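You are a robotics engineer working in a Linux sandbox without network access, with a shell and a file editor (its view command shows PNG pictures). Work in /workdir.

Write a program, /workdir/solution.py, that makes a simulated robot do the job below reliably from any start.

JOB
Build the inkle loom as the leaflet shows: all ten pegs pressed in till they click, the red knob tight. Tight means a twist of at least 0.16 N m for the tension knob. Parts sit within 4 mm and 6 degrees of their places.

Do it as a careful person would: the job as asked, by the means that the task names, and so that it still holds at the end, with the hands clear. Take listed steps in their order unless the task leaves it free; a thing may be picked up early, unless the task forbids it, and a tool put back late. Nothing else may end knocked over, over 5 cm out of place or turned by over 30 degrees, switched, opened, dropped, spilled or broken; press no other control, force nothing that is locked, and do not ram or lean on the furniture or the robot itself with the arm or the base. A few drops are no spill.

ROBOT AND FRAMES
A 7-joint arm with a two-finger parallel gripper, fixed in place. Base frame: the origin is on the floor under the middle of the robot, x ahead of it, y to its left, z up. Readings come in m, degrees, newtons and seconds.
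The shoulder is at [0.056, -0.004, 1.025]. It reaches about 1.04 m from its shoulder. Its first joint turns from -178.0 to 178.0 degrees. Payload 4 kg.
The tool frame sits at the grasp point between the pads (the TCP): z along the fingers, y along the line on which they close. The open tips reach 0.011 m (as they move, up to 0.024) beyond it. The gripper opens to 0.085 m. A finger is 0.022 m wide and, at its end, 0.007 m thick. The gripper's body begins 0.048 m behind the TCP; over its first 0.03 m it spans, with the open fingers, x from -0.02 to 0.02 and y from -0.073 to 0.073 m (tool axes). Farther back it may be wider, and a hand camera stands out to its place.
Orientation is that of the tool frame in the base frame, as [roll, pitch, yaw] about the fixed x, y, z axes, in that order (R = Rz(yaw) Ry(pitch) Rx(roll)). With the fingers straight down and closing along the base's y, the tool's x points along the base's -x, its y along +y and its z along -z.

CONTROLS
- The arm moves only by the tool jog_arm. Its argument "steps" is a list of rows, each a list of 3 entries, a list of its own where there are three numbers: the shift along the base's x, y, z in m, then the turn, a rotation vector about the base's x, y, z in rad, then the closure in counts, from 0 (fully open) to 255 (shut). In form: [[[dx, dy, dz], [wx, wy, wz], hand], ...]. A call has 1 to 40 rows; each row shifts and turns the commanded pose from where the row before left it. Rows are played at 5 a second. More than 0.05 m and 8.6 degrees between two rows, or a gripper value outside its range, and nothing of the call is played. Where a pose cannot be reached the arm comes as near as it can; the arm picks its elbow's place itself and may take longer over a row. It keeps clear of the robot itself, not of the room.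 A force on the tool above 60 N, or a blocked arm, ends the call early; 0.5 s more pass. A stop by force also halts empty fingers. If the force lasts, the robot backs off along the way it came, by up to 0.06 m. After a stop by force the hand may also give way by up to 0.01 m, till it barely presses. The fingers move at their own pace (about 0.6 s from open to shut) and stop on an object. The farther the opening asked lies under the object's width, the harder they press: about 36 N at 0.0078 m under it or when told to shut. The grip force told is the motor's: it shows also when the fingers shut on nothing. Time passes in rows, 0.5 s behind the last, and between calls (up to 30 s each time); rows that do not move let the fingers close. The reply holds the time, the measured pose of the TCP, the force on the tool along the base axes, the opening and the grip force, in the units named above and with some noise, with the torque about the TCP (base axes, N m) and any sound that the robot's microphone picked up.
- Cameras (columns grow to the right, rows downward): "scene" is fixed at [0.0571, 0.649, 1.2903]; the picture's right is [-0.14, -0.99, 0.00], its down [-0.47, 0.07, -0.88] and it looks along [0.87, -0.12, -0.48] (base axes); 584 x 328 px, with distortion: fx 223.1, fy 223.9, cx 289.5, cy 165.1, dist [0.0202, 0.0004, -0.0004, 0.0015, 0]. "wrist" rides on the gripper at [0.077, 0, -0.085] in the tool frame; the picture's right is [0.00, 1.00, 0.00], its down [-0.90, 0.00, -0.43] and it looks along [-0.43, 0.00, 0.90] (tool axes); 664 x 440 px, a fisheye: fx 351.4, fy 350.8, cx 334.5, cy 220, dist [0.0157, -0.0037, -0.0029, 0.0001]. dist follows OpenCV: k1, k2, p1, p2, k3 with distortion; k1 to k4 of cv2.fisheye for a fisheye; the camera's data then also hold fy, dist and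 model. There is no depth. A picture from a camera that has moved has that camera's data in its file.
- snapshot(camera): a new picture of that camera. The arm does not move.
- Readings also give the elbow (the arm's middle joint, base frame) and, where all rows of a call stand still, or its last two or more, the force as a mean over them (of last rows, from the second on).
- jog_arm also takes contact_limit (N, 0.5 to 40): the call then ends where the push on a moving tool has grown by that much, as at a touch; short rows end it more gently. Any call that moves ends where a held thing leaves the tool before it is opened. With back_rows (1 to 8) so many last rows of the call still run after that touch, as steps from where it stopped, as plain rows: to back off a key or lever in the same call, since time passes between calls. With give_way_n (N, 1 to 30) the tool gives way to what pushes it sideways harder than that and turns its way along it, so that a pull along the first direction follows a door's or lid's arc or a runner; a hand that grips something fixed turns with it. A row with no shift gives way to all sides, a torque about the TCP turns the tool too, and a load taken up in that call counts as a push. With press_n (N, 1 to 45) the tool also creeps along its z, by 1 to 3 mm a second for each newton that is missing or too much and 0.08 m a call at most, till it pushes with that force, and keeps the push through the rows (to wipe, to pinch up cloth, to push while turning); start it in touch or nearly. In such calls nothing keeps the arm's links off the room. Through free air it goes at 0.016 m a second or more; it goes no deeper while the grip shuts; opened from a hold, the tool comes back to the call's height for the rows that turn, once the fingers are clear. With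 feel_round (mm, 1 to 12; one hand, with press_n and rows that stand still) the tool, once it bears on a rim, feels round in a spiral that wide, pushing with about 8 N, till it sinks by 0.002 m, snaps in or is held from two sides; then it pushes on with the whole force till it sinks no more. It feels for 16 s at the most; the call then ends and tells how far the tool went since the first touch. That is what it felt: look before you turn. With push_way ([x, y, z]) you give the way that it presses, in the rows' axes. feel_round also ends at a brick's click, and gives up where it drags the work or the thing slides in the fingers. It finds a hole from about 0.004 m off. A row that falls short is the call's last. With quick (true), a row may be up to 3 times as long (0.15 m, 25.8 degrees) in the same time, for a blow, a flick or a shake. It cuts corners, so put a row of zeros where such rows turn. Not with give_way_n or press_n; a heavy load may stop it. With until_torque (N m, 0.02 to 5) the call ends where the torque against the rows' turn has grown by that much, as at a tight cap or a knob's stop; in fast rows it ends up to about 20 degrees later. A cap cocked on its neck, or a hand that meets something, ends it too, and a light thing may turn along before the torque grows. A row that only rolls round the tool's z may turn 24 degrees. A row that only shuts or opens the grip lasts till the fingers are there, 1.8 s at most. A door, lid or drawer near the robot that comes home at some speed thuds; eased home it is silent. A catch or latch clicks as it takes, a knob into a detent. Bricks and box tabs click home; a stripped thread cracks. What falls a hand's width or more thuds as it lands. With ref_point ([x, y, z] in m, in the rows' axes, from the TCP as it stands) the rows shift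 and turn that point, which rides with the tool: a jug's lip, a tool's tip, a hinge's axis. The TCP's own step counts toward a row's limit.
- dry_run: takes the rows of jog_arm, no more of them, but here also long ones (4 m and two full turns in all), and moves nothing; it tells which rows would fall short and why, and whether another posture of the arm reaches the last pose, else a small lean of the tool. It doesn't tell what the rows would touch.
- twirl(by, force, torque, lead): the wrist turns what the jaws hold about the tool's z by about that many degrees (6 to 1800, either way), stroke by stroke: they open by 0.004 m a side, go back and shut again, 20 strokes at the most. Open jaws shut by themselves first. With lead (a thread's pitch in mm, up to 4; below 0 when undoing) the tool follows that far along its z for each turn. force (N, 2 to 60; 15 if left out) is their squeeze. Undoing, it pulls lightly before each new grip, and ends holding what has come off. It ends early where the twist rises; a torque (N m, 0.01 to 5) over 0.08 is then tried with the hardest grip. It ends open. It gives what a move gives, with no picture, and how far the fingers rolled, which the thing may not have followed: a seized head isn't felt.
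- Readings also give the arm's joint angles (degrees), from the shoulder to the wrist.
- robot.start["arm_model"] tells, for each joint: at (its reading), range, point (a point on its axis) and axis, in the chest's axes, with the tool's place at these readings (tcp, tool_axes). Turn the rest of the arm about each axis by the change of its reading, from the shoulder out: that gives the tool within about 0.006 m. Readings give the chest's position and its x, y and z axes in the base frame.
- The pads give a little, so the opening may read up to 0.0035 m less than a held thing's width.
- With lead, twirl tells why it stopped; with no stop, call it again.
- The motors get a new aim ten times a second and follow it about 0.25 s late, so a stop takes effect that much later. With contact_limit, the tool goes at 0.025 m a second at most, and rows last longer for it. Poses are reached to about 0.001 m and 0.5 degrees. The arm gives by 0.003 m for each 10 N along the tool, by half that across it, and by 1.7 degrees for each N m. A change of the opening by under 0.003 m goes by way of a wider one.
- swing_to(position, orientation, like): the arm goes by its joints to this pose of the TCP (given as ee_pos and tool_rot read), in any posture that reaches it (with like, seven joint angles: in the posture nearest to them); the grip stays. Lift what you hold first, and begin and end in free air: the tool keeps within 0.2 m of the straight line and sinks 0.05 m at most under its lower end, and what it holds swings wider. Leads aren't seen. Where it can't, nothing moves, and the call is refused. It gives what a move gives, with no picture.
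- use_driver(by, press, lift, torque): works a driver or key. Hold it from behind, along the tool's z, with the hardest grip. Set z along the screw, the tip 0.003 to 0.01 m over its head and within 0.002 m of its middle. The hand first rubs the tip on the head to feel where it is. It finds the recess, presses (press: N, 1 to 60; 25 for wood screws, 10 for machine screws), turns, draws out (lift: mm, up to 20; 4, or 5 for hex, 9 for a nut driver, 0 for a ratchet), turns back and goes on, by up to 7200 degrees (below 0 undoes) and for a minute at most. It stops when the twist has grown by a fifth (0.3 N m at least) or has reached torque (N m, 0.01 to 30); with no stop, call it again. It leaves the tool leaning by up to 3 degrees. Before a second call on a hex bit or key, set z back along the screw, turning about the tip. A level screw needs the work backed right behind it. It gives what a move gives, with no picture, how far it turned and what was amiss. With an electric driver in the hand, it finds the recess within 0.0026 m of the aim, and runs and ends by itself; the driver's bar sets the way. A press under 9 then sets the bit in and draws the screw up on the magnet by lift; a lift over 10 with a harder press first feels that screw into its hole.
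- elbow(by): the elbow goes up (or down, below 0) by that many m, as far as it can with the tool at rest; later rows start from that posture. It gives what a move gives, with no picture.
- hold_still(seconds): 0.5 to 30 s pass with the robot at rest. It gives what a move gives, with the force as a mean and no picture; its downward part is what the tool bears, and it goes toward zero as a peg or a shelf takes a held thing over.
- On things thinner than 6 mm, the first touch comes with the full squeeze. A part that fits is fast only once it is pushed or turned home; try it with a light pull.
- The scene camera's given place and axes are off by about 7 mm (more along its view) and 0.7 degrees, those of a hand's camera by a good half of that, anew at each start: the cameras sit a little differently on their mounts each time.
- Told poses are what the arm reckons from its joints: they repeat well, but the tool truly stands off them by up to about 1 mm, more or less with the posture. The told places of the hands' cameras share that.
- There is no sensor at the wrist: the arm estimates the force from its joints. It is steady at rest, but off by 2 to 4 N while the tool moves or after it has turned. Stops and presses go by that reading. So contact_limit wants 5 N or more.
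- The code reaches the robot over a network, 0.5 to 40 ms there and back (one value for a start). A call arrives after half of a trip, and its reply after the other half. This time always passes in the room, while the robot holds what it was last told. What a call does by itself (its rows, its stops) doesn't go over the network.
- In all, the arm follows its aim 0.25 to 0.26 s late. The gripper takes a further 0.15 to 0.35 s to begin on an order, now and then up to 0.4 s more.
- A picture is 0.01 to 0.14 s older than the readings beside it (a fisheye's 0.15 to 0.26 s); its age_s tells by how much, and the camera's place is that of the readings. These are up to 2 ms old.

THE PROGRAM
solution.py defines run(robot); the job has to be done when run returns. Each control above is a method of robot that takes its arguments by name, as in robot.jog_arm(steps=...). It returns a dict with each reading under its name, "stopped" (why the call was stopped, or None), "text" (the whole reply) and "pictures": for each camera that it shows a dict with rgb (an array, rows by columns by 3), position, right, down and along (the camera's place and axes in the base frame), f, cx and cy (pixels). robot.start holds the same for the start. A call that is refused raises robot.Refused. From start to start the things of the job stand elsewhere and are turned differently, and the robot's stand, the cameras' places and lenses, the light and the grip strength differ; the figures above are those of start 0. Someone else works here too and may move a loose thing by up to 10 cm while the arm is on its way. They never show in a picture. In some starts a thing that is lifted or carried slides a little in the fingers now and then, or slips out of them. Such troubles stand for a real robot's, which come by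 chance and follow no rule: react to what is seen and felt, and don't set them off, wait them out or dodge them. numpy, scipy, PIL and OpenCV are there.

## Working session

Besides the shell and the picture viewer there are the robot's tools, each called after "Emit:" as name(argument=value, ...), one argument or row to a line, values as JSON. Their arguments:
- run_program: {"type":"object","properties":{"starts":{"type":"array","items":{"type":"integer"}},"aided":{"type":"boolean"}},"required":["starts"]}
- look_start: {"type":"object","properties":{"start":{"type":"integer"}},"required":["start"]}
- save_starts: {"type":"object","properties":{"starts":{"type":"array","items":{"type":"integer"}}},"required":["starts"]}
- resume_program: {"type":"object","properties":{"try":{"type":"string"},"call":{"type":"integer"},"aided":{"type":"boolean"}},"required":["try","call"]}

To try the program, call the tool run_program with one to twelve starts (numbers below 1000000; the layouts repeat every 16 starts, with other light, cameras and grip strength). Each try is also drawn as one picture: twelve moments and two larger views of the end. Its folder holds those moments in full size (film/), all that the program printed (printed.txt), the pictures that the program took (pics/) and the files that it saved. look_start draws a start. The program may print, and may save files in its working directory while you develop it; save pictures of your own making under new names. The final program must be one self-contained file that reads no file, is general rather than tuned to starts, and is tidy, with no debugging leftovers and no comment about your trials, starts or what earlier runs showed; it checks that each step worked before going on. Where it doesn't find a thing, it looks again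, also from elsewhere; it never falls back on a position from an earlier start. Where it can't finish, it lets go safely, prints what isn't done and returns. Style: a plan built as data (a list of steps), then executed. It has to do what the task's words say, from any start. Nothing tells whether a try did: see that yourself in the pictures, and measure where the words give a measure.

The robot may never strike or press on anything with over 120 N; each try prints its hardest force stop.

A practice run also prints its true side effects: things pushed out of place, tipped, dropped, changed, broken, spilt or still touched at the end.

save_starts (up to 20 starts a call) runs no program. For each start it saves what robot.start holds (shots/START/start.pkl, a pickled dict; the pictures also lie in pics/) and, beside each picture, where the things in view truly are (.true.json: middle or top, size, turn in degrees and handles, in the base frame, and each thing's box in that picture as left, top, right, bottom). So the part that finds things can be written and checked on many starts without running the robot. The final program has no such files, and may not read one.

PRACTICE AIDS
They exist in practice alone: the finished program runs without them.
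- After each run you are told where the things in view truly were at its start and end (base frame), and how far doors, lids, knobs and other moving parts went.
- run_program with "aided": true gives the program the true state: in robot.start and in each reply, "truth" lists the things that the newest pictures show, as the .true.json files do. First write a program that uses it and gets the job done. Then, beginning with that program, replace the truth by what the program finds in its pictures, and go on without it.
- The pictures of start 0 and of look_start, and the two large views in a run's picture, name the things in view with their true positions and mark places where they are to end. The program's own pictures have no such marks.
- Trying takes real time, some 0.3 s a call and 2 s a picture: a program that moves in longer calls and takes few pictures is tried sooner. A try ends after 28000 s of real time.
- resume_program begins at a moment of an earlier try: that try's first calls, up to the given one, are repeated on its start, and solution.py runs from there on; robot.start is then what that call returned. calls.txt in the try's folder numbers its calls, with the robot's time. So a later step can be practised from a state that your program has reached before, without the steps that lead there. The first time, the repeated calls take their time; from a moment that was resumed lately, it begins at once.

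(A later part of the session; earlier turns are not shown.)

```bash
cd /workdir && cat src/p3_vision* src/p4_arm*
```

```text
# ---------------------------------------------------------------- seeing

# Logarithms of red over green, blue over green and green, all against the mat's colour; then their spreads.
COLOURS = {
    "mat": ((0.0, 0.0, -0.1), (0.10, 0.10, 0.8)),
    "table": ((0.31, 0.22, 0.2), (0.07, 0.06, 0.6)),
    "wood": ((0.46, -0.01, 0.3), (0.07, 0.06, 0.25)),
    "brown": ((0.57, 0.07, -0.55), (0.09, 0.09, 0.3)),
    "brass": ((0.50, -0.48, 0.2), (0.14, 0.14, 0.4)),
    "red": ((1.20, 0.28, -0.5), (0.28, 0.12, 0.5)),
    "dark": ((0.35, 0.10, -1.7), (0.40, 0.40, 0.4)),
}


def resample(image, pixels):
    pixels = np.asarray(pixels, np.float32)
    return cv2.remap(image, pixels[..., 0], pixels[..., 1], cv2.INTER_LINEAR)


def greenish(rgb):
    return (rgb[..., 1] > 1.08 * rgb[..., 0] + 2) & (rgb[..., 1] > 1.08 * rgb[..., 2] + 2) & (rgb[..., 1] > 40)


class Camera:
    """What is learnt about the wrist camera: how it really sits on its mount and how it shows the mat."""

    def __init__(self):
        self.correction = np.eye(4)
        self.green = None


class Picture:
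    def __init__(self, data, tool, width, camera):
        self.rgb = cv2.GaussianBlur(np.asarray(data["rgb"], np.float32), (0, 0), 0.6)
        self.told = frame(data["position"], np.array(data["along"]), np.array(data["right"]))
        self.focus, self.centre = np.array([data["f"], data["fy"]]), np.array([data["cx"], data["cy"]])
        self.bend = np.r_[data["dist"][::-1], 1]
        self.tool, self.width, self.camera = tool, width, camera
        self.classes = None
        self.mask_fingers()

    @property
    def pose(self):
        return self.told @ self.camera.correction

    def lens(self, points):
        """The pixels of points given in the camera's frame."""
        off = norm(points[..., :2], axis=-1, keepdims=True) + 1e-12
        angle = np.arctan2(off, points[..., 2:])
        return points[..., :2] / off * angle * np.polyval(self.bend, np.minimum(angle, 1.3) ** 2) * self.focus + self.centre

    def project(self, points):
        return self.lens(carry(inv(self.pose), points))

    def shows(self, point):
        return resample(self.free, self.project(point)[None, None]).min() > 0.9

    def mask_fingers(self):
        self.free = np.zeros(self.rgb.shape[:2], np.float32)
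        self.free[2:-2, 2:-2] = 1
        for low, high in finger_boxes(self.width):
            pixels = self.project(carry(self.tool, box_points(low - 0.0007, high + 0.0007, 0.01)))
            cv2.fillConvexPoly(self.free, cv2.convexHull(pixels.round().astype(np.int32)), 0)

    def colour(self, name):
        """For each pixel, how likely it is to be of a colour."""
        if self.classes is None:
            green = greenish(self.rgb) & (self.free > 0)
            if green.sum() > 8000 or self.camera.green is None:
                self.camera.green = np.median(self.rgb[green], 0) if green.any() else np.full(3, 128.0)
            logs = np.log((self.rgb + 4) / (self.camera.green + 4))
            tone = np.stack([logs[..., 0] - logs[..., 1], logs[..., 2] - logs[..., 1], logs[..., 1]], -1)
            odds, burnt = {}, self.rgb[..., 0] > 249
            for kind, (mean, spread) in COLOURS.items():
                off = (tone - mean) / spread
                off[..., 0] = np.where(burnt & (off[..., 0] < 0), off[..., 0] / 4, off[..., 0])
                odds[kind] = (1 + (off ** 2).sum(-1) / 4) ** -4
            odds["mat"] *= ~burnt
            total = sum(odds.values()) + 0.002
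            self.classes = {kind: np.float32(value / total) for kind, value in odds.items()}
            self.classes["hole"] = self.classes["dark"] + self.classes["brown"]
        return self.classes[name]

    def match(self, shape, T, reach, others=()):
        """Finds the picture's edges near those of a shape at T.

        Gives the edge points in the shape's frame, their image normals, the pixels found and their weights.
        """
        eye = self.pose[:3, 3]
        rows = shape.seen_from(carry(inv(T), eye))
        points = carry(T, rows[:, :3])
        pixels = self.project(points)
        along = self.project(points + rows[:, 3:6] @ T[:3, :3].T * 1e-4) - pixels
        normals = unit(along) @ [[0, 1], [-1, 0]] * np.where(rows[:, 8:9] < 0, -1, 1)
        shown = np.ones(len(rows), bool)
        for other, place in others:
            shown &= ~other.hides(carry(inv(place), eye), carry(inv(place), points), -0.001)
        if len(rows):
            shown &= resample(self.free, pixels[:, None] + normals[:, None] * [[-1.5], [0], [1.5]]).min(-1) > 0.99
        rows, pixels, normals = rows[shown], pixels[shown], normals[shown]
        if len(rows) < 6:
            return np.zeros((0, 3)), np.zeros((0, 2)), np.zeros((0, 2)), np.zeros(0)
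        steps = np.arange(-reach - 4, reach + 4.1, 0.5)
        lines = pixels[:, None] + normals[:, None] * steps[:, None]
        aside = normals[:, None, ::-1] * (0.8, -0.8)
        profile = (resample(self.rgb, lines + aside) + resample(self.rgb, lines - aside)) / 2
        change, steps = profile[:, 2:] - profile[:, :-2], steps[1:-1]
        strength = norm(change, axis=-1) * np.sqrt(150 / (profile[:, 1:-1].mean(-1) + 20)).clip(1, 1.7)
        strength[(rows[:, 12:] > 0) & (change.sum(-1) > 0)] = 0
        index = np.arange(len(rows))
        grid = np.stack(np.meshgrid(*[np.arange(-reach, reach + 0.1, 1)] * 2), -1).reshape(-1, 2)
        grid = grid[norm(grid, axis=-1) <= reach]
        slots = np.round((grid @ normals.T - steps[0]) * 2).astype(int)
        support = (strength / (strength + 25))[index, slots].mean(-1) - 0.02 * (norm(grid, axis=-1) / (reach + 1)) ** 2
        expected = normals @ grid[support.argmax()]
        peaks = np.zeros_like(strength)
        middle = strength[:, 1:-1]
        peaks[:, 1:-1] = middle * (middle >= strength[:, :-2]) * (middle > strength[:, 2:])
        best = (peaks * np.exp(-0.5 * ((steps - expected[:, None]) / min(2.5, 1.2 + reach / 4)) ** 2)).argmax(-1)
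        best = best.clip(1, len(steps) - 2)
        before, top, after = (strength[index, best + k] for k in (-1, 0, 1))
        found = steps[best] + 0.25 * (after - before) / np.maximum(2 * top - before - after, 1e-3)
        weights = np.clip((peaks[index, best] - 4) / 20, 0, 1) * (np.abs(found - expected) < 4)
        return rows[:, :3], normals, pixels + normals * found[:, None], weights

    def misfit(self, T, points, normals, pixels):
        """Pixel distances of matched points, with their slopes by the shape's pose and by the camera's."""
        relative = inv(self.pose) @ T
        seen = carry(relative, points)
        here = self.lens(seen)
        slope = np.stack([((self.lens(seen + 1e-5 * axis) - here) * normals).sum(-1) / 1e-5 for axis in np.eye(3)], -1)
        own = slope @ relative[:3, :3]
        return (((here - pixels) * normals).sum(-1), np.c_[own, np.radians(np.cross(points, own))],
                -np.c_[slope, np.radians(np.cross(seen, slope))])


@dataclass
class Fit:
    pose: np.ndarray
    support: float
    count: int

    def merit(self):
        """Edges that were found speak for the pose, and those that were not against it."""
        return self.count * (self.support - 0.5)


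def fit(shape, start, pictures, slack, reaches=(8, 4, 2, 1), others=(), about=np.eye(4), calibrate=False):
    """Moves a shape from start till its edges lie on those of the pictures.

    slack is how far it is expected to move along and round the axes of about, a frame fixed in the shape. With
    calibrate, the camera's place on its mount is found along with it.
    """
    T, camera = start.copy(), pictures[0].camera
    sway = np.eye(12)
    sway[:3, :3] = sway[3:6, 3:6] = about[:3, :3].T
    sway[:3, 3:6] = about[:3, :3].T @ np.radians(np.cross(np.eye(3), about[:3, 3])).T
    sway /= np.r_[slack, np.multiply((0.004,) * 3 + (0.5,) * 3, 1 if calibrate else 1e-6)][:, None]
    stiffness = sway.T @ sway
    if shape.round_about is not None:
        stiffness[3 + shape.round_about, 3 + shape.round_about] += 1e6
    errors = weights = np.zeros(0)
    for reach in reaches:
        matches = [picture.match(shape, T, reach, others) for picture in pictures]
        weights = np.concatenate([match[3] for match in matches])
        for width in (reach + 2, reach / 2 + 1, reach / 4 + 0.5, reach / 8 + 0.4):
            parts = [picture.misfit(T, *match[:3]) for picture, match in zip(pictures, matches)]
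            errors = np.concatenate([part[0] for part in parts])
            slopes = np.vstack([np.c_[part[1], part[2]] for part in parts])
            trust = weights / (1 + (errors / width) ** 2) ** 2 * 0.3
            moved = inv(start) @ T
            drift = np.r_[moved[:3, 3], turn_between(np.eye(4), moved), np.zeros(6)]
            step = -np.linalg.solve(slopes.T * trust @ slopes + stiffness,
                                    slopes.T * trust @ errors + stiffness @ drift)
            T = T @ pose(step[:3], step[3:6])
            if calibrate:
                camera.correction = camera.correction @ pose(step[6:9], step[9:])
    nearest = min(norm(picture.pose[:3, 3] - T[:3, 3]) for picture in pictures)
    on_edge = np.minimum(1, 3 * weights) * (np.abs(errors) < max(1.2, shape.rough * pictures[0].focus[0] / nearest))
    return Fit(T, on_edge.sum() / max(len(on_edge), 1), len(on_edge))


def knob_spin(picture, T):
    """How the knob at T is turned, up to whole lobes; read off the part of its rim that has no wall behind it."""
    angles = np.arange(0, 360, 30 / KNOB_LOBES)
    out = np.c_[cos(angles), sin(angles), 0 * angles]
    rings = out * np.arange(0.013, 0.018, 0.0004)[:, None, None] + Z * 0.008
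    redness = (np.log(resample(picture.rgb, picture.project(carry(T, rings))) + 4) @ (1, -2, 1)).mean(0)
    ripple = redness - np.mean([np.roll(redness, k) for k in range(-6, 6)], 0)
    clear = np.clip(0.5 - 4 * (unit(carry(inv(T), picture.pose[:3, 3]) - rings.mean(0)) * out).sum(-1), 0, 1)
    return np.angle((clear * ripple) @ np.exp(1j * KNOB_LOBES * np.radians(angles)), deg=True) / KNOB_LOBES


def make_patterns():
    """How each part looks from above: the height of its top over its origin, and patches of colour with weights."""
    patterns = {
        "base": (0, [(rectangle(-0.175, 0.175, -0.05, 0.05), "wood", 0.8)]
                 + [(rectangle(x - 0.018, x + 0.018, 0.014, 0.026), "hole", 0.1) for x in MORTISE_X.values()]),
        "block": (0.011, [(rectangle(-0.033, 0.033, -0.017, 0.017), "wood", 0.6),
                          (rectangle(0.017, 0.027, -0.075, -0.022), "brown", 0.4),
                          (rectangle(-0.007, 0.007, -0.003, 0.003), "hole", 0.1)]),
        "washer": (0.001, [(arc(0, 0, 0.013), "brass", 1.1)]),
        "knob": (0.004, [(arc(0, 0, 0.015), "red", 1.2)]),
        "peg": (0.002, [(rectangle(-0.006, 0.006, -0.069, 0.009), "brown", 1.1)])}
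    for name, length in POST_LENGTH.items():
        holes = [(arc(0, y, 0.004), "hole", 0.1) for y in peg_holes(name)[-2:]]
        holes += [(arc(0, 0.056, 0.004), "hole", 0.1), (arc(0, 0.017, 0.005), "hole", -0.2)]
        patterns[name] = (POST_FACE, [(rectangle(-0.02, 0.02, 0, length), "wood", 0.8)] + holes)
    return patterns


PATTERNS = make_patterns()


def kernels(patches, middle, yaw, cell):
    """Filters, one for each colour, that answer to the patches and not to the same colour round about them."""
    half = int(max(norm(outline - middle, axis=-1).max() for outline, _, _ in patches) / cell) + 6
    filters = {}
    for outline, colour, weight in patches:
        corners = (outline - middle) @ [[cos(yaw), sin(yaw)], [-sin(yaw), cos(yaw)]] / cell + half
        patch = cv2.fillConvexPoly(np.zeros((2 * half + 1,) * 2, np.float32), (corners * 16).astype(np.int32), 1, 8, 4)
        answer = patch / patch.sum()
        if colour != "hole":
            rim = cv2.dilate(patch, np.ones((7, 7))) - cv2.dilate(patch, np.ones((3, 3)))
            answer -= rim / rim.sum()
        filters[colour] = filters.get(colour, 0) + answer * weight
    return filters


def plan_view(pictures, ground, colours, others):
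    """Maps of colours over points on a level, merged from the pictures that show them best, without known things."""
    maps, total = dict.fromkeys(colours, 0), 1e-3
    for picture in pictures:
        free = picture.free.copy()
        for other, place in others:
            for low, high in other.boxes:
                outline = picture.project(carry(place, box_points(low, high, 0.02)))
                cv2.fillConvexPoly(free, cv2.convexHull(outline.round().astype(np.int32)), 0)
        pixels, sight = picture.project(ground), picture.pose[:3, 3] - ground
        weight = resample(free, pixels) * np.maximum(unit(sight)[..., 2] - 0.4, 0) ** 4 / (sight ** 2).sum(-1)
        for colour in colours:
            maps[colour] += weight * resample(picture.colour(colour), pixels)
        total += weight
    return {colour: np.float32(maps[colour] / total) for colour in colours}


def spot(name, pictures, around, span, others=(), count=3):
    """Likely poses of a part that lies flat round about a point and at its height, as (score, pose), best first."""
    top, patches = PATTERNS[name]
    cell = 0.004 if name == "base" else 0.0025
    xs, ys = (np.arange(-span, span, cell) + at for at in around[:2])
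    ground = np.stack(np.broadcast_arrays(xs[None], ys[:, None], around[2] + top), -1)
    maps = plan_view(pictures, ground, {colour for _, colour, _ in patches}, others)
    outline = patches[0][0]
    middle, length = outline.mean(0), np.ptp(outline, axis=0).max()
    yaws = [0] if name in ("washer", "knob") else np.arange(0, 180 if name == "peg" else 360, min(8, 1.2 / length))
    scores = np.array([sum(cv2.filter2D(maps[colour], -1, kernel, borderType=cv2.BORDER_CONSTANT)
                           for colour, kernel in kernels(patches, middle, yaw, cell).items()) for yaw in yaws])
    best, found = scores.max(0), []
    for _ in range(count):
        row, column = np.unravel_index(best.argmax(), best.shape)
        T = pose((xs[column], ys[row], around[2]), Z * yaws[scores[:, row, column].argmax()])
        found.append((best[row, column], T @ pose(np.r_[-middle, 0])))
        cv2.circle(best, (int(column), int(row)), int(0.025 / cell), -1, -1)
    return found



# ---------------------------------------------------------------- the arm and the room it moves in

class Trouble(Exception):
    """Something went otherwise than planned; the step may be tried again."""


class Arm:
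    """The robot's controls, in terms of poses: aim is the one commanded and pose the one measured.

    The fingers go to self.opening during every move.
    """

    def __init__(self, robot):
        self.robot, self.kinematics, self.camera = robot, Kinematics(robot.start), Camera()
        self.opening, self.heard = FULLY_OPEN, ""
        self.read(robot.start)
        self.aim = self.pose
        self.first_picture = Picture(robot.start["pictures"]["wrist"], self.pose, self.width, self.camera)
        self.mount = inv(self.pose) @ self.first_picture.told

    def read(self, reply):
        self.pose = pose(reply["ee_pos"])
        self.pose[:3, :3] = Rotation.from_euler("xyz", reply["tool_rot"], degrees=True).as_matrix()
        self.joints, self.width = np.array(reply["joint angles"]), reply["grip_width"]
        self.force, self.torque = np.array(reply.get("mean force", reply["force"])), np.array(reply["ft_torque"])
        self.stopped = reply["stopped"] or "out of reach" in reply.get("text", "") and "out of reach"
        self.heard += str(reply.get("heard", ""))

    def play(self, path=(), still=0, **options):
        """Takes the tool through poses, a row for each, and rests for still rows; tells whether nothing stopped it."""
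        closure, path = int(255 * (1 - self.opening / FULLY_OPEN)), [self.aim, *path]
        path += path[-1:] * still
        shifts = np.diff(np.round([T[:3, 3] for T in path], 4), axis=0).round(4).tolist()
        rows = [[shift, np.radians(turn_between(A, B)).round(7).tolist(), closure]
                for shift, A, B in zip(shifts, path, path[1:])]
        for first in range(0, len(rows), 40):
            self.read(self.robot.jog_arm(steps=rows[first:first + 40], **options))
            self.aim = self.pose if self.stopped or "press_n" in options else path[min(first + 40, len(rows))]
            if self.stopped:
                return False
        return True

    def run(self, path):
        if not self.play(between(self.aim, path[0]) + path[1:]):
            raise Trouble(f"a move was cut short ({self.stopped})")
        if norm(self.pose[:3, 3] - path[-1][:3, 3]) > 0.025 or norm(turn_between(self.pose, path[-1])) > 6:
            self.aim = self.pose
            raise Trouble("the arm did not get where it was sent")

    def go(self, *poses):
        self.run(through(self.aim, *poses))

    def feel(self, T, limit=9):
        """Moves slowly to a pose; tells whether it got there without touching anything."""
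        return self.play(between(self.aim, T, 0.004), contact_limit=limit)

    def grip(self, opening):
        self.opening = opening
        self.play(still=1)

    def swing(self, T, joints):
        """Goes to a pose by the joints; tells whether the robot found a way."""
        angles = Rotation.from_matrix(T[:3, :3]).as_euler("xyz", degrees=True).tolist()
        try:
            self.read(self.robot.swing_to(position=T[:3, 3].tolist(), orientation=angles, like=joints.tolist()))
        except self.robot.Refused:
            return False
        self.aim = self.pose if self.stopped else T
        return True

    def trim(self, most=np.inf):
        """Takes out a third of the drift between the aim and the pose at rest, or more, to leave so much at most."""
        place, off = self.aim[:3, 3], self.pose[:3, 3] - self.aim[:3, 3]
        share = max(1 / 3, 1 - most / (norm(off) + 1e-9))
        self.aim = shifted(turned(self.aim, place, turn_between(self.aim, self.pose) * share), off * share)

    def picture(self):
        self.play(still=1)
        self.trim(0.001)
        return Picture(self.robot.snapshot(camera="wrist")["pictures"]["wrist"], self.pose, self.width, self.camera)

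    def outward(self, place):
        """The level direction from the shoulder to a place."""
        return unit((place - self.kinematics.shoulder) * (1, 1, 0))


def kind_of(name):
    return "peg" if name.startswith("peg") else name


def shape_of(name):
    return SHAPES[kind_of(name)]


@dataclass
class Room:
    """Where things are: loose parts in the robot's frame, fitted parts in the base's, and what stands round them."""
    base: np.ndarray = None
    mat: np.ndarray = None
    loose: dict = field(default_factory=dict)
    fitted: dict = field(default_factory=dict)
    fixtures: dict = field(default_factory=dict)

    def lay_out(self, mat):
        """Notes the mat, the table under it and the space behind it, where the leaflet stands."""
        half = np.array(MAT_SIZE) / 2
        self.mat = mat
        self.fixtures = {
            "mat": (Shape(1).box((*-half[:2], -1), (*half[:2], 0)), mat),
            "table": (Shape(1).box((-2, -0.4, -1), (2, 1, -MAT_SIZE[2])), mat),
            "leaflet": (Shape(1).box((-0.45, 0, 0), (0.45, 1, 0.27)), mat @ pose(Y * (half[1] + 0.02), X * -12))}

    def note_cradles(self):
        """A peg or washer that lies raised above the mat has its rack or plinth under it."""
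        for name, T in self.loose.items():
            place = carry(inv(self.mat), T[:3, 3])
            if kind_of(name) == "peg" and place[2] > 0.0095:
                self.fixtures[f"rack of {name}"] = RACK, frame(T[:3, 3], Z, np.cross(T[:3, 1], Z))
            if name == "washer" and place[2] > 0.005:
                self.fixtures["plinth"] = PLINTH, self.mat @ pose(place)

    def on_mat(self, points):
        return (np.abs(carry(inv(self.mat), points)[..., :2]) < np.array(MAT_SIZE[:2]) / 2).all()

    def things(self, *but):
        places = {**self.loose, **{name: self.base @ T for name, T in self.fitted.items()}, "base": self.base}
        return [(shape_of(name), T) for name, T in places.items() if name not in but and T is not None]

    def gap(self, path, points, *but):
        """How far points that ride along a path keep from everything, up to 0.03."""
        cloud, least = np.concatenate([carry(T, points) for T in path]), 0.03
        for shape, T in self.things(*but) + [thing for name, thing in self.fixtures.items() if name not in but]:
            for low, high in shape.boxes:
                top = T[2, 3] + np.maximum(T[2, :3] * low, T[2, :3] * high).sum()
                near = carry(inv(T), cloud[cloud[:, 2] < top + least])
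                least = np.maximum(low - near, near - high).max(-1).min(initial=least)
        return least


NO_LOAD = np.zeros((0, 3))


class Pilot:
    """Takes the hand from place to place without touching anything; load is what it holds, as points of the tool."""

    def __init__(self, arm, room):
        self.arm, self.room, self.kinematics = arm, room, arm.kinematics
        self.load = NO_LOAD

    def routes(self, A, B, points, laps, *but):
        """Up to five clear paths from A to B for points that ride with the tool, the shortest first."""
        needed = min(0.02, self.room.gap([A, B], points, *but) - 0.001)
        paths = [between(A, B, laps=laps)]
        for rise, pull in itertools.product((0.01, 0.06, 0.12, 0.2), (0, 0.1)):
            height = max(A[2, 3], B[2, 3]) + rise
            first, last = (shifted(T, Z * (height - T[2, 3]) - pull * self.arm.outward(T[:3, 3])) for T in (A, B))
            paths.append(between(A, first) + between(first, last, laps=laps) + between(last, B))
        paths = (path for path in sorted(paths, key=len) if self.kinematics.ease(path[len(path) // 2]) > -20)
        return itertools.islice((path for path in paths if self.room.gap(path, points, *but) > needed), 5)

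    def try_route(self, goal, ahead, points, wanted):
        """Follows the first route that leaves the joints the wanted margin, if there is one."""
        now = self.kinematics.margin(self.arm.joints)
        for path in heapq.merge(*(self.routes(self.arm.aim, goal, points, laps) for laps in (0, 1, -1)), key=len):
            margins = self.kinematics.follow(self.arm.joints, path + ahead)[:, 0]
            if margins.min() > min(4, wanted, now - 1) and margins[len(path) - 1:].min() > wanted:
                self.arm.run(path)
                return True
        return False

    def travel(self, goal, ahead=()):
        """Goes to a pose, in a posture from which the poses ahead can be reached."""
        points, ahead = np.vstack([hand_points(max(self.arm.width, self.arm.opening)), self.load]), list(ahead)
        best = self.kinematics.follow(self.kinematics.postures(goal), [goal] + ahead).min(0).max()
        if self.try_route(goal, ahead, points, 0 if len(self.load) else np.clip(best - 3, 0, 10)):
            return
        self.change_posture(goal, ahead, points)
        if not self.try_route(goal, ahead, points, np.clip(best - 5, 0, 8)) and not self.try_route(goal, ahead, points, -2):
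            raise Trouble("there is no way to go on from here")

    def parked(self, T):
        """The pose moved to above everything, at an easy distance from the shoulder."""
        place = self.kinematics.shoulder + self.arm.outward(T[:3, 3]) * (0.42 + 0.15 * sin(tilt_of(T)))
        place[2] = T[2, 3] if self.room.mat is None else self.room.mat[2, 3] + 0.33
        return shifted(T, place - T[:3, 3])

    def change_posture(self, goal, ahead, points):
        """Parks the hand and swings into the posture that best suits what is to come."""
        if not self.try_route(self.parked(self.arm.pose), [], points, -2):
            self.arm.go(shifted(self.arm.pose, Z * 0.08))
        there = self.parked(goal)
        postures = self.kinematics.postures(there)
        margins = self.kinematics.follow(postures, [there] + between(there, goal) + ahead).min(0)
        merits = (np.minimum(margins, 20) - np.abs(postures - self.arm.joints).max(-1) / 30
                  - np.abs(self.kinematics.SWIVELS) / 15)
        for joints in postures[np.argsort(-merits)]:
            if self.arm.swing(there, joints) or self.swing_in_stages(joints, points):
                return

    def swing_in_stages(self, joints, points):
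        """For a swing too wide to be made at once; tells whether the way was clear and the arm got there."""
        way = np.linspace(self.arm.joints, joints, 13)
        poses = self.kinematics.forward(way)[0]
        clear = self.room.mat is not None and self.room.gap(poses, points) > 0.025
        return clear and all(map(self.arm.swing, poses[3::3], way[3::3]))

    def viewpoints(self, at, distance, aside, ahead, roll):
        """Poses of the tool from which the camera sees a point much as asked, the closest to that first."""
        out = self.arm.outward(at)
        left, points = np.cross(Z, out), np.vstack([hand_points(FULLY_OPEN), self.load])
        choices = itertools.product((1, 1.3, 1.7), (0, 10, -10, 20, -20, 30, 40, 50, 60), (0, 30, -30, 60, -60))
        for farther, lean, twist in sorted(choices, key=lambda c: 80 * c[0] + abs(c[1]) + abs(c[2]) / 4):
            sight = unit(out * np.tan(np.radians(min(ahead + lean, 65))) + left * np.tan(np.radians(aside)) - Z)
            right = out * sin(roll + twist) - left * cos(roll + twist)
            T = frame(at - sight * distance * farther, sight, right) @ inv(self.arm.mount)
            if self.kinematics.ease(T) > 14 and self.room.gap([T], points) > 0.02:
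                yield T

    def look(self, at, distance=0.22, aside=0, ahead=0, roll=0):
        """A picture of a point from above, the line of sight leaning aside and ahead by about so much."""
        arm = self.arm
        choices = list(itertools.islice(self.viewpoints(at, distance, aside, ahead, roll), 8))
        if not choices:
            raise Trouble("the camera cannot be brought to look there")
        direct = (T for T in choices if self.kinematics.follow(arm.joints, between(arm.aim, T)).min() > 10)
        if not len(self.load):
            arm.opening = FULLY_OPEN
        self.travel(next(direct, choices[0]))
        return arm.picture()
```

```bash
cd /workdir && cat src/p5_scout* src/p6_plan*
```

```text
# ---------------------------------------------------------------- finding things

BENCH_HEIGHTS = np.arange(0.64, 0.90, 0.03)
REST_HEIGHT = {"tall post": POST_FACE, "medium post": POST_FACE, "short post": POST_FACE,
               "block": 0.011, "washer": 0.001, "knob": 0.008, "peg": 0.007}
# How much higher a part may lie: on its rack, on its plinth or beside the mat.
OTHER_HEIGHT = {"peg": 0.005, "washer": 0.008, "knob": -0.008}
# Where along the base the camera looks, from how far, leaning aside and ahead by how much, and how it is rolled.
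CALIBRATION_VIEWS = [(0.2, 0.34, 0, 0, 0), (0, 0.22, -20, 0, 90), (0, 0.22, 0, 25, 0),
                     (0, 0.22, 20, 0, -90), (0, 0.22, 0, -8, 0), (-0.2, 0.34, 0, 0, 0)]
PEG_COUNT = sum(len(peg_holes(name)) for name in POST_LENGTH)


def middle_of(name):
    corners = np.concatenate(shape_of(name).boxes)
    return (corners.min(0) + corners.max(0)) / 2


def guesses(kind, T, anyhow):
    """The poses that a part may have when it looks like T from above."""
    turns = [0 * Z] + [Z * 180] * (kind == "peg")
    if kind == "knob":
        turns += [np.array([cos(way), sin(way), 0]) * tilt for way in range(0, 360, 45) for tilt in (45, 90)]
    elif anyhow and kind != "washer":
        turns += [X * 22, X * -22] + [Y * 20, Y * -20] * (kind != "peg")
    return [shifted(T, Z * rise) @ turned(np.eye(4), middle_of(kind), turn)
            for turn in turns for rise in {0, OTHER_HEIGHT.get(kind, 0)}]


def look_alikes(name, T):
    """The parts that may show much the same edges as the named one at T, each with the poses in which it does."""
    turns = [0 * Z] + {"peg": [Z], "washer": [], "knob": []}.get(kind_of(name), [X, Y, Z])
    ends = {name: [T]}
    if name in POST_LENGTH:
        ends = {other: [T @ pose(Y * slide) for slide in {0, POST_LENGTH[name] - length}]
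                for other, length in POST_LENGTH.items()}
    return {other: [P @ turned(np.eye(4), middle_of(other) * (other != "block"), axis * 180)
                    for P in poses for axis in turns] for other, poses in ends.items()}


def levelled(name, T):
    """The pose laid flat, if it is as flat as the camera can tell."""
    if tilt_of(T) > (2 if name in POST_LENGTH else 5):
        return T
    return frame(carry(T, middle_of(name)), Z, T[:3, 0]) @ pose(-middle_of(name))


class Scout:
    """Keeps the room up to date with the wrist camera."""

    def __init__(self, pilot):
        self.pilot, self.arm, self.room = pilot, pilot.arm, pilot.room
        self.views, self.surveys = [], 0

    def green_middle(self, picture):
        """The middle of the green that a picture shows on the bench, or None."""
        xs = np.arange(-1.1, 1.1, 0.01)
        ground = np.stack(np.broadcast_arrays(xs[None], xs[:, None], BENCH_HEIGHTS.mean()), -1)
        pixels = picture.project(ground)
        green = greenish(resample(picture.rgb, pixels)) & (resample(picture.free, pixels) > 0.9)
        count, labels, sizes, _ = cv2.connectedComponentsWithStats(green.astype(np.uint8))
        if count < 2 or sizes[1:, 4].max() < 150:
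            return None
        return ground[labels == 1 + sizes[1:, 4].argmax()].mean(0)

    def glimpse_base(self):
        """Looks down from high up, wherever green shows and then round the robot, till the base is in view."""
        ahead = self.arm.outward(self.arm.pose[:3, 3]) * 0.65 + Z * BENCH_HEIGHTS.mean()
        picture = self.arm.first_picture
        for turn in (0, 0, 40, -40, 80, -80, 130, -130):
            at = self.green_middle(picture)
            if at is None or turn:
                at = carry(pose(turn=Z * turn), ahead)
            picture = self.pilot.look(at, 0.47, ahead=15)
            spots = [spot("base", [picture], np.r_[at[:2], z], 0.45, count=1)[0] for z in BENCH_HEIGHTS]
            score, T = max(spots, key=lambda s: s[0])
            found = fit(SHAPES["base"], T, [picture], (0.02, 0.02, 0.03, 0.01, 0.01, 4), (14, 8, 4, 2, 1))
            if score > 0.6 and found.support > 0.5:
                return found.pose
        raise Trouble("the base is nowhere to be seen")

    def find_base(self):
        """Finds the base and, from pictures all round it, how the camera sits."""
        self.room.base = self.glimpse_base()
        self.room.lay_out(self.room.base @ pose((0, -0.05, -BASE_HEIGHT)))
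        pictures = [self.pilot.look(carry(self.room.base, (x, 0, 0)), *view) for x, *view in CALIBRATION_VIEWS]
        found = fit(SHAPES["base"], self.room.base, pictures, (0.02, 0.02, 0.02, 0.01, 0.01, 3),
                    (20, 14, 8, 4, 2, 1, 1), calibrate=True)
        if found.support < 0.6:
            self.arm.camera.correction = np.eye(4)
            raise Trouble("the base does not show clearly")
        self.room.base = found.pose
        self.room.lay_out(fit(SHAPES["mat"], found.pose @ pose((0, -0.05, -BASE_HEIGHT)), pictures,
                              (0.02, 0.02, 1e-5, 0.01, 0.01, 2), (14, 8, 4, 2)).pose)

    def check_base(self, picture, *others):
        """Follows the base if it has slid, or has been moved within the picture."""
        room, level = self.room, self.room.mat[2, 3] + BASE_HEIGHT

        def refit(start):
            start = frame(np.r_[start[:2, 3], level], Z, start[:3, 0] * np.sign(start[:3, 0] @ room.base[:3, 0]))
            hiding = replace(room, base=start).things("base") + list(others)
            return fit(SHAPES["base"], start, [picture], (0.004, 0.004, 0.0007, 0.15, 0.15, 2), (10, 4, 2, 1), hiding)

        found = refit(room.base)
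        if found.support < 0.75:
            starts = [room.base @ pose((x, y, 0), Z * turn)
                      for x in (-0.005, 0.005) for y in (0, 0.007, 0.014) for turn in (-6, -2, 2, 6)]
            starts += [T for _, T in spot("base", [picture], np.r_[room.base[:2, 3], level], 0.35, count=1)]
            found = max([found, *map(refit, starts)], key=lambda f: f.support * np.sqrt(f.count))
        if found.support < 0.55:
            raise Trouble("the base is not where it was")
        room.base = found.pose

    def best_fit(self, name, starts, pictures):
        """Fits a part from several starts, in the two nearest pictures; it must rest on something and in nothing."""
        shape, middle, others = shape_of(name), middle_of(name), self.room.things(name)
        at = carry(starts[0], middle)
        near = sorted(pictures, key=lambda picture: norm(picture.pose[:3, 3] - at) + (not picture.shows(at)))[:2]
        fits = [fit(shape, T, near, (0.01, 0.01, 0.01, 8, 8, 6), reaches, others, pose(middle))
                for T in starts for reaches in ((12, 6, 3, 1), (4, 3, 2, 1))]
        for found in sorted(fits, key=Fit.merit, reverse=True):
            if found.count > 20 and -0.012 < self.room.gap([found.pose], shape.points(), name, "leaflet") < 0.02:
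                return found
        return Fit(starts[0], 0, 1000)

    def recognise(self, name, pictures, around, span, count=1, anyhow=False):
        """The poses of up to count parts like the named one round about a point: flat on the mat, or lying anyhow.

        Where a post turns out to be another than the one looked for, that is noted.
        """
        room, kind, middle, found = self.room, kind_of(name), middle_of(name), []
        level = room.mat[2, 3] + REST_HEIGHT[kind]
        levels = [(level, room.things(name))] + anyhow * [(level + BASE_HEIGHT, room.things(name, "base"))]
        spots = [(score / 2, self.best_fit(name, guesses(kind, T, anyhow), pictures)) for z, hiding in levels
                 for score, T in spot(kind, pictures, np.r_[around[:2], z], span, hiding, count + 2 + 2 * anyhow)
                 if score > 0.3]
        for likeness, rough in sorted(spots, key=lambda s: s[0] + s[1].support, reverse=True)[:count + 2]:
            if len(found) < count and all(norm(carry(T, middle) - carry(rough.pose, middle)) > 0.014 for T in found):
                fits = {other: self.best_fit(other, starts, pictures)
                        for other, starts in look_alikes(name, rough.pose).items() if other not in room.fitted}
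                other = max(fits, key=lambda other: fits[other].merit())
                if likeness + fits[other].support > (0.85 if anyhow else 1.1):
                    if other == name:
                        found.append(levelled(name, fits[name].pose))
                    else:
                        room.loose.setdefault(other, levelled(other, fits[other].pose))
        return found

    def survey(self):
        """Looks over the whole mat, each time from somewhere else, and notes the loose parts, the plainest first."""
        room, sway = self.room, (0, 1, -1, 2, -2)[self.surveys % 5]
        pictures = [self.pilot.look(carry(room.mat, (x + 0.03 * sway, -0.05, 0)), 0.34, 8 * sway)
                    for x in (-0.36, -0.18, 0, 0.17, 0.34)]
        self.take_stock(pictures)
        if not self.surveys:
            room.note_cradles()
        self.surveys += 1

    def take_stock(self, pictures):
        room = self.room
        room.loose, self.views = {}, []
        for anyhow, kind in itertools.product((False, True), REST_HEIGHT):
            names = [f"peg {i}" for i in range(PEG_COUNT)] if kind == "peg" else [kind]
            missing = [name for name in names if name not in room.loose]
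            count = len(missing) - sum(kind_of(name) == kind for name in room.fitted)
            if count > 0:
                room.loose.update(zip(missing, self.recognise(kind, pictures, room.mat[:3, 3], 0.58, count, anyhow)))

    def locate(self, name):
        """Finds just where a loose part lies, from two sides; looks over the whole mat if it has gone."""
        room = self.room
        for again in range(4):
            if again:
                self.survey()
            if name in room.loose:
                at = carry(room.loose[name], middle_of(name))
                distance, stance = 0.25 if name in POST_LENGTH else 0.21, (25, 180) if kind_of(name) == "peg" else ()
                self.views = [self.pilot.look(at, distance, aside, *stance) for aside in (-17, 17)]
                places = [room.loose[name], *(self.recognise(name, self.views, at, 0.2)
                                              or self.recognise(name, self.views, at, 0.2, anyhow=True))]
                best = max((fit(shape_of(name), T, self.views, (0.005, 0.005, 0.005, 5, 5, 5), (8, 4, 2, 1),
                                room.things(name), pose(middle_of(name))) for T in places), key=Fit.merit)
                if best.support > 0.55:
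                    room.loose[name] = levelled(name, best.pose)
                    return
        raise Trouble(f"the {kind_of(name)} is nowhere to be seen")

    def confirm(self, name):
        """Checks from above that a located part is still there, and refines its pose."""
        shape, T, others, picture = shape_of(name), self.room.loose[name], self.room.things(name), self.arm.picture()
        slack, about = (0.002, 0.002, 0.002, 2, 2, 2), pose(middle_of(name))
        T = levelled(name, fit(shape, T, self.views + [picture], slack, (4, 2, 1), others, about).pose)
        now = fit(shape, T, [picture], (0.001, 0.001, 0.0002, 0.1, 0.1, 1), (4, 2, 1), others, about)
        if now.support < 0.5:
            self.views = []
            raise Trouble(f"the {kind_of(name)} has moved")
        self.room.loose[name] = now.pose

    def check_hold(self, name, hold, picture):
        """Measures how the held part sits between the fingers, where it may have slid, and notes that in the hold."""
        pads = hold.tool @ pose(Z * 0.016)

        def refit(x=0, z=0, turn=0):
            start = picture.tool @ pose((x, 0, z + 0.016), Y * turn) @ inv(pads)
            return fit(shape_of(name), start, [picture], (0.003, 0.001, 0.002, 0.5, 3, 0.5), (10, 4, 2, 1), about=pads)

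        found = refit()
        if found.support < 0.65:
            slides = itertools.product((0, 0.005, -0.005), (0, 0.004, 0.008), (0, 9, -9, 18, -18))
            slid = max(itertools.starmap(refit, slides), key=Fit.merit)
            found = slid if slid.support > found.support + 0.15 else found
        if found.support < 0.5 or abs(picture.width - hold.width) > 0.004:
            raise Trouble(f"the {kind_of(name)} has shifted in the fingers")
        hold.tool = inv(found.pose) @ picture.tool

    def find_hole(self, hole, held):
        """Looks along the held peg at a hole; tells how far along the base it is from its place."""
        start = self.room.base @ hole @ pose(turn=X * 90)
        slack = (0.003, 0.0001, 0.003, 0.1, 0.1, 0.1)
        found = fit(SHAPES["hole"], start, [self.arm.picture()], slack, (12, 6, 3, 1), [held])
        if found.support < 0.45 or found.count < 12:
            raise Trouble("the hole is not where it should be")
        return carry(inv(start), found.pose[:3, 3])[0]

    def check_seat(self, name, seat, play=0.003):
        """Checks that a part that has been let go sits where it belongs on the base; in doubt, from elsewhere too."""
        room, shape = self.room, shape_of(name)
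        for aside in (0, 20, -20):
            at = carry(room.base @ seat, middle_of(name))
            picture = self.pilot.look(at, 0.28, aside, 25) if aside else self.arm.picture()
            self.check_base(picture, (shape, room.base @ seat))
            found = fit(shape, room.base @ seat, [picture], (0.002, 0.002, 0.002, 2, 2, 2), (6, 3, 1), room.things(name))
            T = inv(room.base) @ found.pose
            off = max(norm((T - seat)[:3, 3] / (play, play, 0.003)), norm(turn_between(seat, T)) / (1600 * play))
            if found.support > 0.68 and off < 1:
                room.loose.pop(name, None)
                room.fitted[name] = seat
                return
            if found.support > 0.68 and name not in room.fitted:
                room.loose[name] = found.pose
        raise Trouble(f"the {kind_of(name)} does not sit in its place")


# ---------------------------------------------------------------- choosing how to carry a part

HOVER = 0.07


@dataclass(eq=False)
class Hold:
    """A way to grip a part: the tool's pose in the part's frame, the width gripped and the opening to come with."""
    tool: np.ndarray
    width: float
    opening: float
    cost: float


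@dataclass(eq=False)
class Goal:
    """Where a part is to go, the shift from there to where it comes from, and poses it passes while being worked."""
    pose: np.ndarray
    lead: np.ndarray
    work: list = field(default_factory=list)
    cost: float = 0


def cost_of(choice):
    return choice.cost


def make_hold(point, heading, tilt, floor, width, play, cost):
    """A hold about a point of a level part; the fingers lean by tilt towards the heading and reach down to floor."""
    ahead = np.array([cos(heading), sin(heading), 0])
    z = ahead * sin(tilt) - Z * cos(tilt)
    depth = (-floor - 0.011 * abs(sin(tilt))) / cos(tilt) - fingertip(width)
    return Hold(frame(np.r_[point, 0] + z * depth, z, ahead), width, min(FULLY_OPEN, width + play), cost)


def holds_of(kind):
    """The holds with which a part can be moved; the cheaper, the surer."""
    if kind == "block":
        return [make_hold((0 if lengthwise else -0.004, 0), 90 * lengthwise + way, tilt, -0.0065,
                          0.066 if lengthwise else 0.034, 0.022, abs(tilt) + 10 * lengthwise + 5 * (tilt < 0))
                for lengthwise in (0, 1) for way in (0, 180) for tilt in (0, 12, -12, 24, -24)]
    if kind == "washer":
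        return [make_hold((0, 0), heading, tilt, -0.003 - 0.011 * sin(tilt), 0.027, 0.019, 2 * tilt)
                for heading in range(0, 360, 10) for tilt in (0, 8, 16)]
    if kind == "knob":
        return [make_hold((0, 0), heading, tilt, floor, 0.031, 0.020, 2 * abs(tilt) + cost + 50 * (tilt < 0))
                for heading in range(0, 360, 15) for tilt in (0, 10, 20, 35, -35)
                for floor, cost in ((-0.0065, 0), (-0.003, 60))]
    if kind == "peg":
        ways = [(-0.039, 270, tilt, cost) for tilt, cost in ((-15, 0), (-7, 20), (-25, 30))]
        ways += [(y, heading, tilt, 200 + abs(tilt) + 1000 * abs(y + 0.039))
                 for y in (-0.039, -0.062, -0.010) for heading in (90, 270) for tilt in (0, 15, -15, 30, -30, 45)]
        return [make_hold((0, y), heading, tilt, floor, 0.014, 0.012, extra + cost)
                for y, heading, tilt, extra in ways for floor, cost in ((-0.0095, 0), (-0.0055, 60))]
    length = POST_LENGTH[kind]
    return [make_hold((0, y), heading, tilt, floor, 0.040, 0.020, abs(tilt) / 2 + 300 * abs(y - length / 2) + cost)
            for y in np.linspace(0.025, length - 0.025, 5) for heading in (90, 270)
            for tilt in (0, 15, -15, 30, 45) for floor, cost in ((-0.006, 0), (-0.0025, 20))]


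def fitting_holds(kind):
    """The holds with which a part can be put in its place."""
    if kind in POST_LENGTH:
        y = min(POST_LENGTH[kind] - 0.022, 0.11)
        from_above = [Hold(frame(Y * (POST_LENGTH[kind] - 0.033 + fingertip(0.040)), -Y, Z * way), 0.040, 0.060, 100)
                      for way in (1, -1)]
        return from_above + [make_hold((0, y), 270, tilt, floor, 0.040, 0.020, abs(tilt - 45) + cost)
                             for tilt in (45, 37, 52) for floor, cost in ((-0.006, 0), (-0.0025, 20))]
    return [hold for hold in holds_of(kind) if hold.cost < 200 and (kind != "knob" or tilt_of(hold.tool) > 155)]


def overturned(holds):
    """The same holds on a post that lies on its face."""
    return [replace(hold, tool=pose(turn=Y * 180) @ hold.tool) for hold in holds]


class Planner:
    def __init__(self, pilot):
        self.pilot, self.arm, self.room, self.kinematics = pilot, pilot.arm, pilot.room, pilot.kinematics

    def fits_in(self, name, T, hold):
        """Whether the hand can come to a hold on a part at T, and leave it."""
        tool = T @ hold.tool
        way = [backed(tool, distance) for distance in (0, 0.015, 0.035, HOVER)]
        return (min(map(self.kinematics.ease, (tool, way[-1], shifted(tool, Z * 0.06)))) > 7
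                and self.room.gap(way, hand_points(hold.opening), name) > 0.0005
                and self.room.gap(way[:1], hand_points(hold.width), name) > 0.0005)

    def load(self, name, tool):
        return carry(inv(tool), shape_of(name).points())

    def work_path(self, goal, tool):
        return through(*(T @ tool for T in [shifted(goal.pose, goal.lead), goal.pose] + goal.work))

    def choose(self, name, T, holds, goals, welcome=lambda goal: True):
        """The best hold and goal for a part at T, with the tool's path from above the part on; or None.

        The wrist goes the long way round only if it must.
        """
        holds = [hold for hold in holds if self.fits_in(name, T, hold)]

        def cost(pair):
            hold, goal = pair
            turns = norm(turn_between(self.arm.pose, T @ hold.tool)) + norm(turn_between(T, goal.pose))
            return hold.cost + goal.cost + turns / 15

        def within_reach(hold, goal):
            tools = [place @ hold.tool for place in [shifted(goal.pose, goal.lead)] + goal.work]
            return min(map(self.kinematics.ease, tools)) > 7 and self.fits_in(name, goal.pose, hold) and welcome(goal)

        tried = []
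        for hold, goal in sorted(itertools.product(holds, goals), key=cost):
            if len(tried) < 30 and sum(hold is other for other, _ in tried) < 3 and within_reach(hold, goal):
                tried.append((hold, goal))
                if path := self.carry_path(name, T, hold, goal, 0):
                    return hold, goal, path
        for (hold, goal), laps in itertools.product(tried[:10], (1, -1)):
            if path := self.carry_path(name, T, hold, goal, laps):
                return hold, goal, path
        return None

    def carry_path(self, name, T, hold, goal, laps):
        """A path from above a part at T to its goal that some posture of the arm can follow; or None."""
        grasp, work = T @ hold.tool, self.work_path(goal, hold.tool)
        hover, lifted = backed(grasp, HOVER), shifted(grasp, Z * 0.06)
        points = np.vstack([hand_points(hold.width), self.load(name, hold.tool)])
        for route in self.pilot.routes(lifted, shifted(goal.pose, goal.lead) @ hold.tool, points, laps, name):
            path = through(hover, grasp, lifted) + route + work
            if self.kinematics.follow(self.kinematics.postures(hover), path).min(0).max() > 6:
                return path
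        return None

    def free_places(self, name, hold):
        """Goals where a part can be laid down and then be taken with a hold: on the mat, the washer on its plinth."""
        room, tool, middle = self.room, hold.tool, middle_of(name)
        if name == "washer" and "plinth" in room.fixtures:
            places = [room.fixtures["plinth"][1] @ pose(turn=Z * spin) for spin in range(0, 360, 10)]
            return [Goal(T, Z * 0.05) for T in places if self.fits_in(name, T, hold)]
        points = shape_of(name).points() * (1, 1, 0)
        borne = middle + (points - middle) * (0.6 if name in POST_LENGTH else 1.5)

        def cost(T):
            facing = angle_between(T[:3, :3] @ tool[:3, 2], self.arm.outward(T[:3, 3]))
            distance = norm(carry(T, middle) - room.base[:3, 3])
            return max(0, 30 - self.kinematics.ease(T @ tool)) + facing / 3 + 30 * distance

        def free(goal):
            return room.gap([goal.pose], points, name, "mat", "table") > 0.012 and self.fits_in(name, goal.pose, hold)

        goals, level = [], max(REST_HEIGHT[kind_of(name)], 0.0008 - carry(tool, hand_points(hold.width))[:, 2].min())
        for yaw in range(0, 360, 30):
            places = [room.mat @ pose((x, y, level), Z * yaw) @ pose(-middle)
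                      for x in np.arange(-0.16, 0.4, 0.04) for y in np.arange(-0.13, 0.1, 0.04)]
            ranked = sorted((Goal(T, Z * 0.05, cost=cost(T)) for T in places if room.on_mat(carry(T, borne))), key=cost_of)
            goals += itertools.islice(filter(free, ranked), 4)
        return goals

    def shoves(self, name):
        """Where a part might be pushed, and by what shift; the shifts after which it can be gripped come first."""
        room, T, points = self.room, self.room.loose[name], shape_of(name).points()
        middle, holds, but = carry(T, middle_of(name)), holds_of(kind_of(name)), (name, "mat", "table")
        if name in POST_LENGTH and norm(middle - self.kinematics.shoulder) > 0.75:
            nearest = min(carry(T, points), key=lambda point: norm(point - self.kinematics.shoulder))
            yield nearest + (middle - nearest) / 5, -0.12 * self.arm.outward(nearest)
        flat = frame(np.r_[middle[:2], room.mat[2, 3] + REST_HEIGHT[kind_of(name)]], Z, T[:3, 0]) @ pose(-middle_of(name))
        needed = min(0, room.gap([T], points, *but)) - 0.002
        shifts = [length * room.mat[:3, :3] @ (cos(heading), sin(heading), 0)
                  for length in (0.06, 0.10, 0.15, 0.22) for heading in range(0, 360, 30)]
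        shifts = [shift for shift in shifts if room.on_mat([middle + shift, middle + shift + 0.04 * unit(shift)])
                  and room.gap(between(T, shifted(T, shift), 0.015), points, *but) > needed]
        yield from ((middle, shift) for shift in shifts
                    if any(self.fits_in(name, shifted(flat, shift), hold) for hold in holds))
        yield from ((middle, shift) for shift in shifts)

    def shove_path(self, name, at, shift):
        """Poses for the shut fingers: clear of a part, behind a point of it, shifted, and clear again; or None."""
        points, way, hand = carry(self.room.loose[name], shape_of(name).points()), unit(shift), hand_points(0)
        points = points[np.abs((points - at) @ np.cross(Z, way)) < 0.02]
        behind = points[(points @ way).argmin()]
        tip = at + way * ((behind - at) @ way - 0.015)
        tip[2] = points[norm((points - behind)[:, :2], axis=-1) < 0.01, 2].min() + 0.003
        out = self.arm.outward(tip)
        leans = sorted((self.room.mat[:3, :3] @ (cos(a), sin(a), 0) for a in range(0, 360, 30)), key=lambda a: -a @ out)
        for aside, tilt, lean in itertools.product((0, 0.005, -0.005), (10, 20, 30, 45, 58), leans[:7]):
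            place = tip + np.cross(Z, way) * aside + Z * 0.011 * sin(tilt)
            hook = backed(frame(place, lean * sin(tilt) - Z * cos(tilt), lean), fingertip(0))
            if self.kinematics.ease(hook) < 8 or self.room.gap([hook, shifted(hook, shift)], hand, name) < 0.001:
                continue
            for lead in (Z * 0.06, hook[:3, 2] * -HOVER):
                poses = [shifted(hook, by) for by in (lead, 0 * Z, shift, shift + lead - way * 0.005)]
                if (min(map(self.kinematics.ease, poses)) > 8
                        and self.room.gap(through(*poses, step=0.015), hand, name) > 0.001):
                    return poses
        return None

    def turning_hold(self, T):
        """The hold on the knob at T that lets the hand turn farthest about the stud, and how far either way."""
        out = T[:3, :3].T @ self.arm.outward(T[:3, 3])
        best = None, 0
        for tilt in (0, 10, 20, 30):
            hold = make_hold((0, 0), np.degrees(np.arctan2(out[1], out[0])), tilt, -0.0065, 0.031, 0.020, 0)
            angles, joints = np.arange(0, 161, 8), self.kinematics.postures(T @ hold.tool)[0]
            good = np.full(len(angles), self.fits_in("knob", T, hold))
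            for way in (1, -1):
                path = [T @ pose(turn=Z * way * angle) @ hold.tool for angle in angles]
                good &= self.kinematics.follow(joints, path)[:, 0] > 10
                good &= [self.kinematics.ease(P) > 10 and self.room.gap([P], WRIST_POINTS) > 0.01 for P in path]
            sweep = angles[np.logical_and.accumulate(good)].max(initial=0)
            best = max(best, (hold, sweep), key=lambda pair: pair[1])
        if best[1] < 16:
            raise Trouble("the hand has no room to turn the knob")
        return best
```

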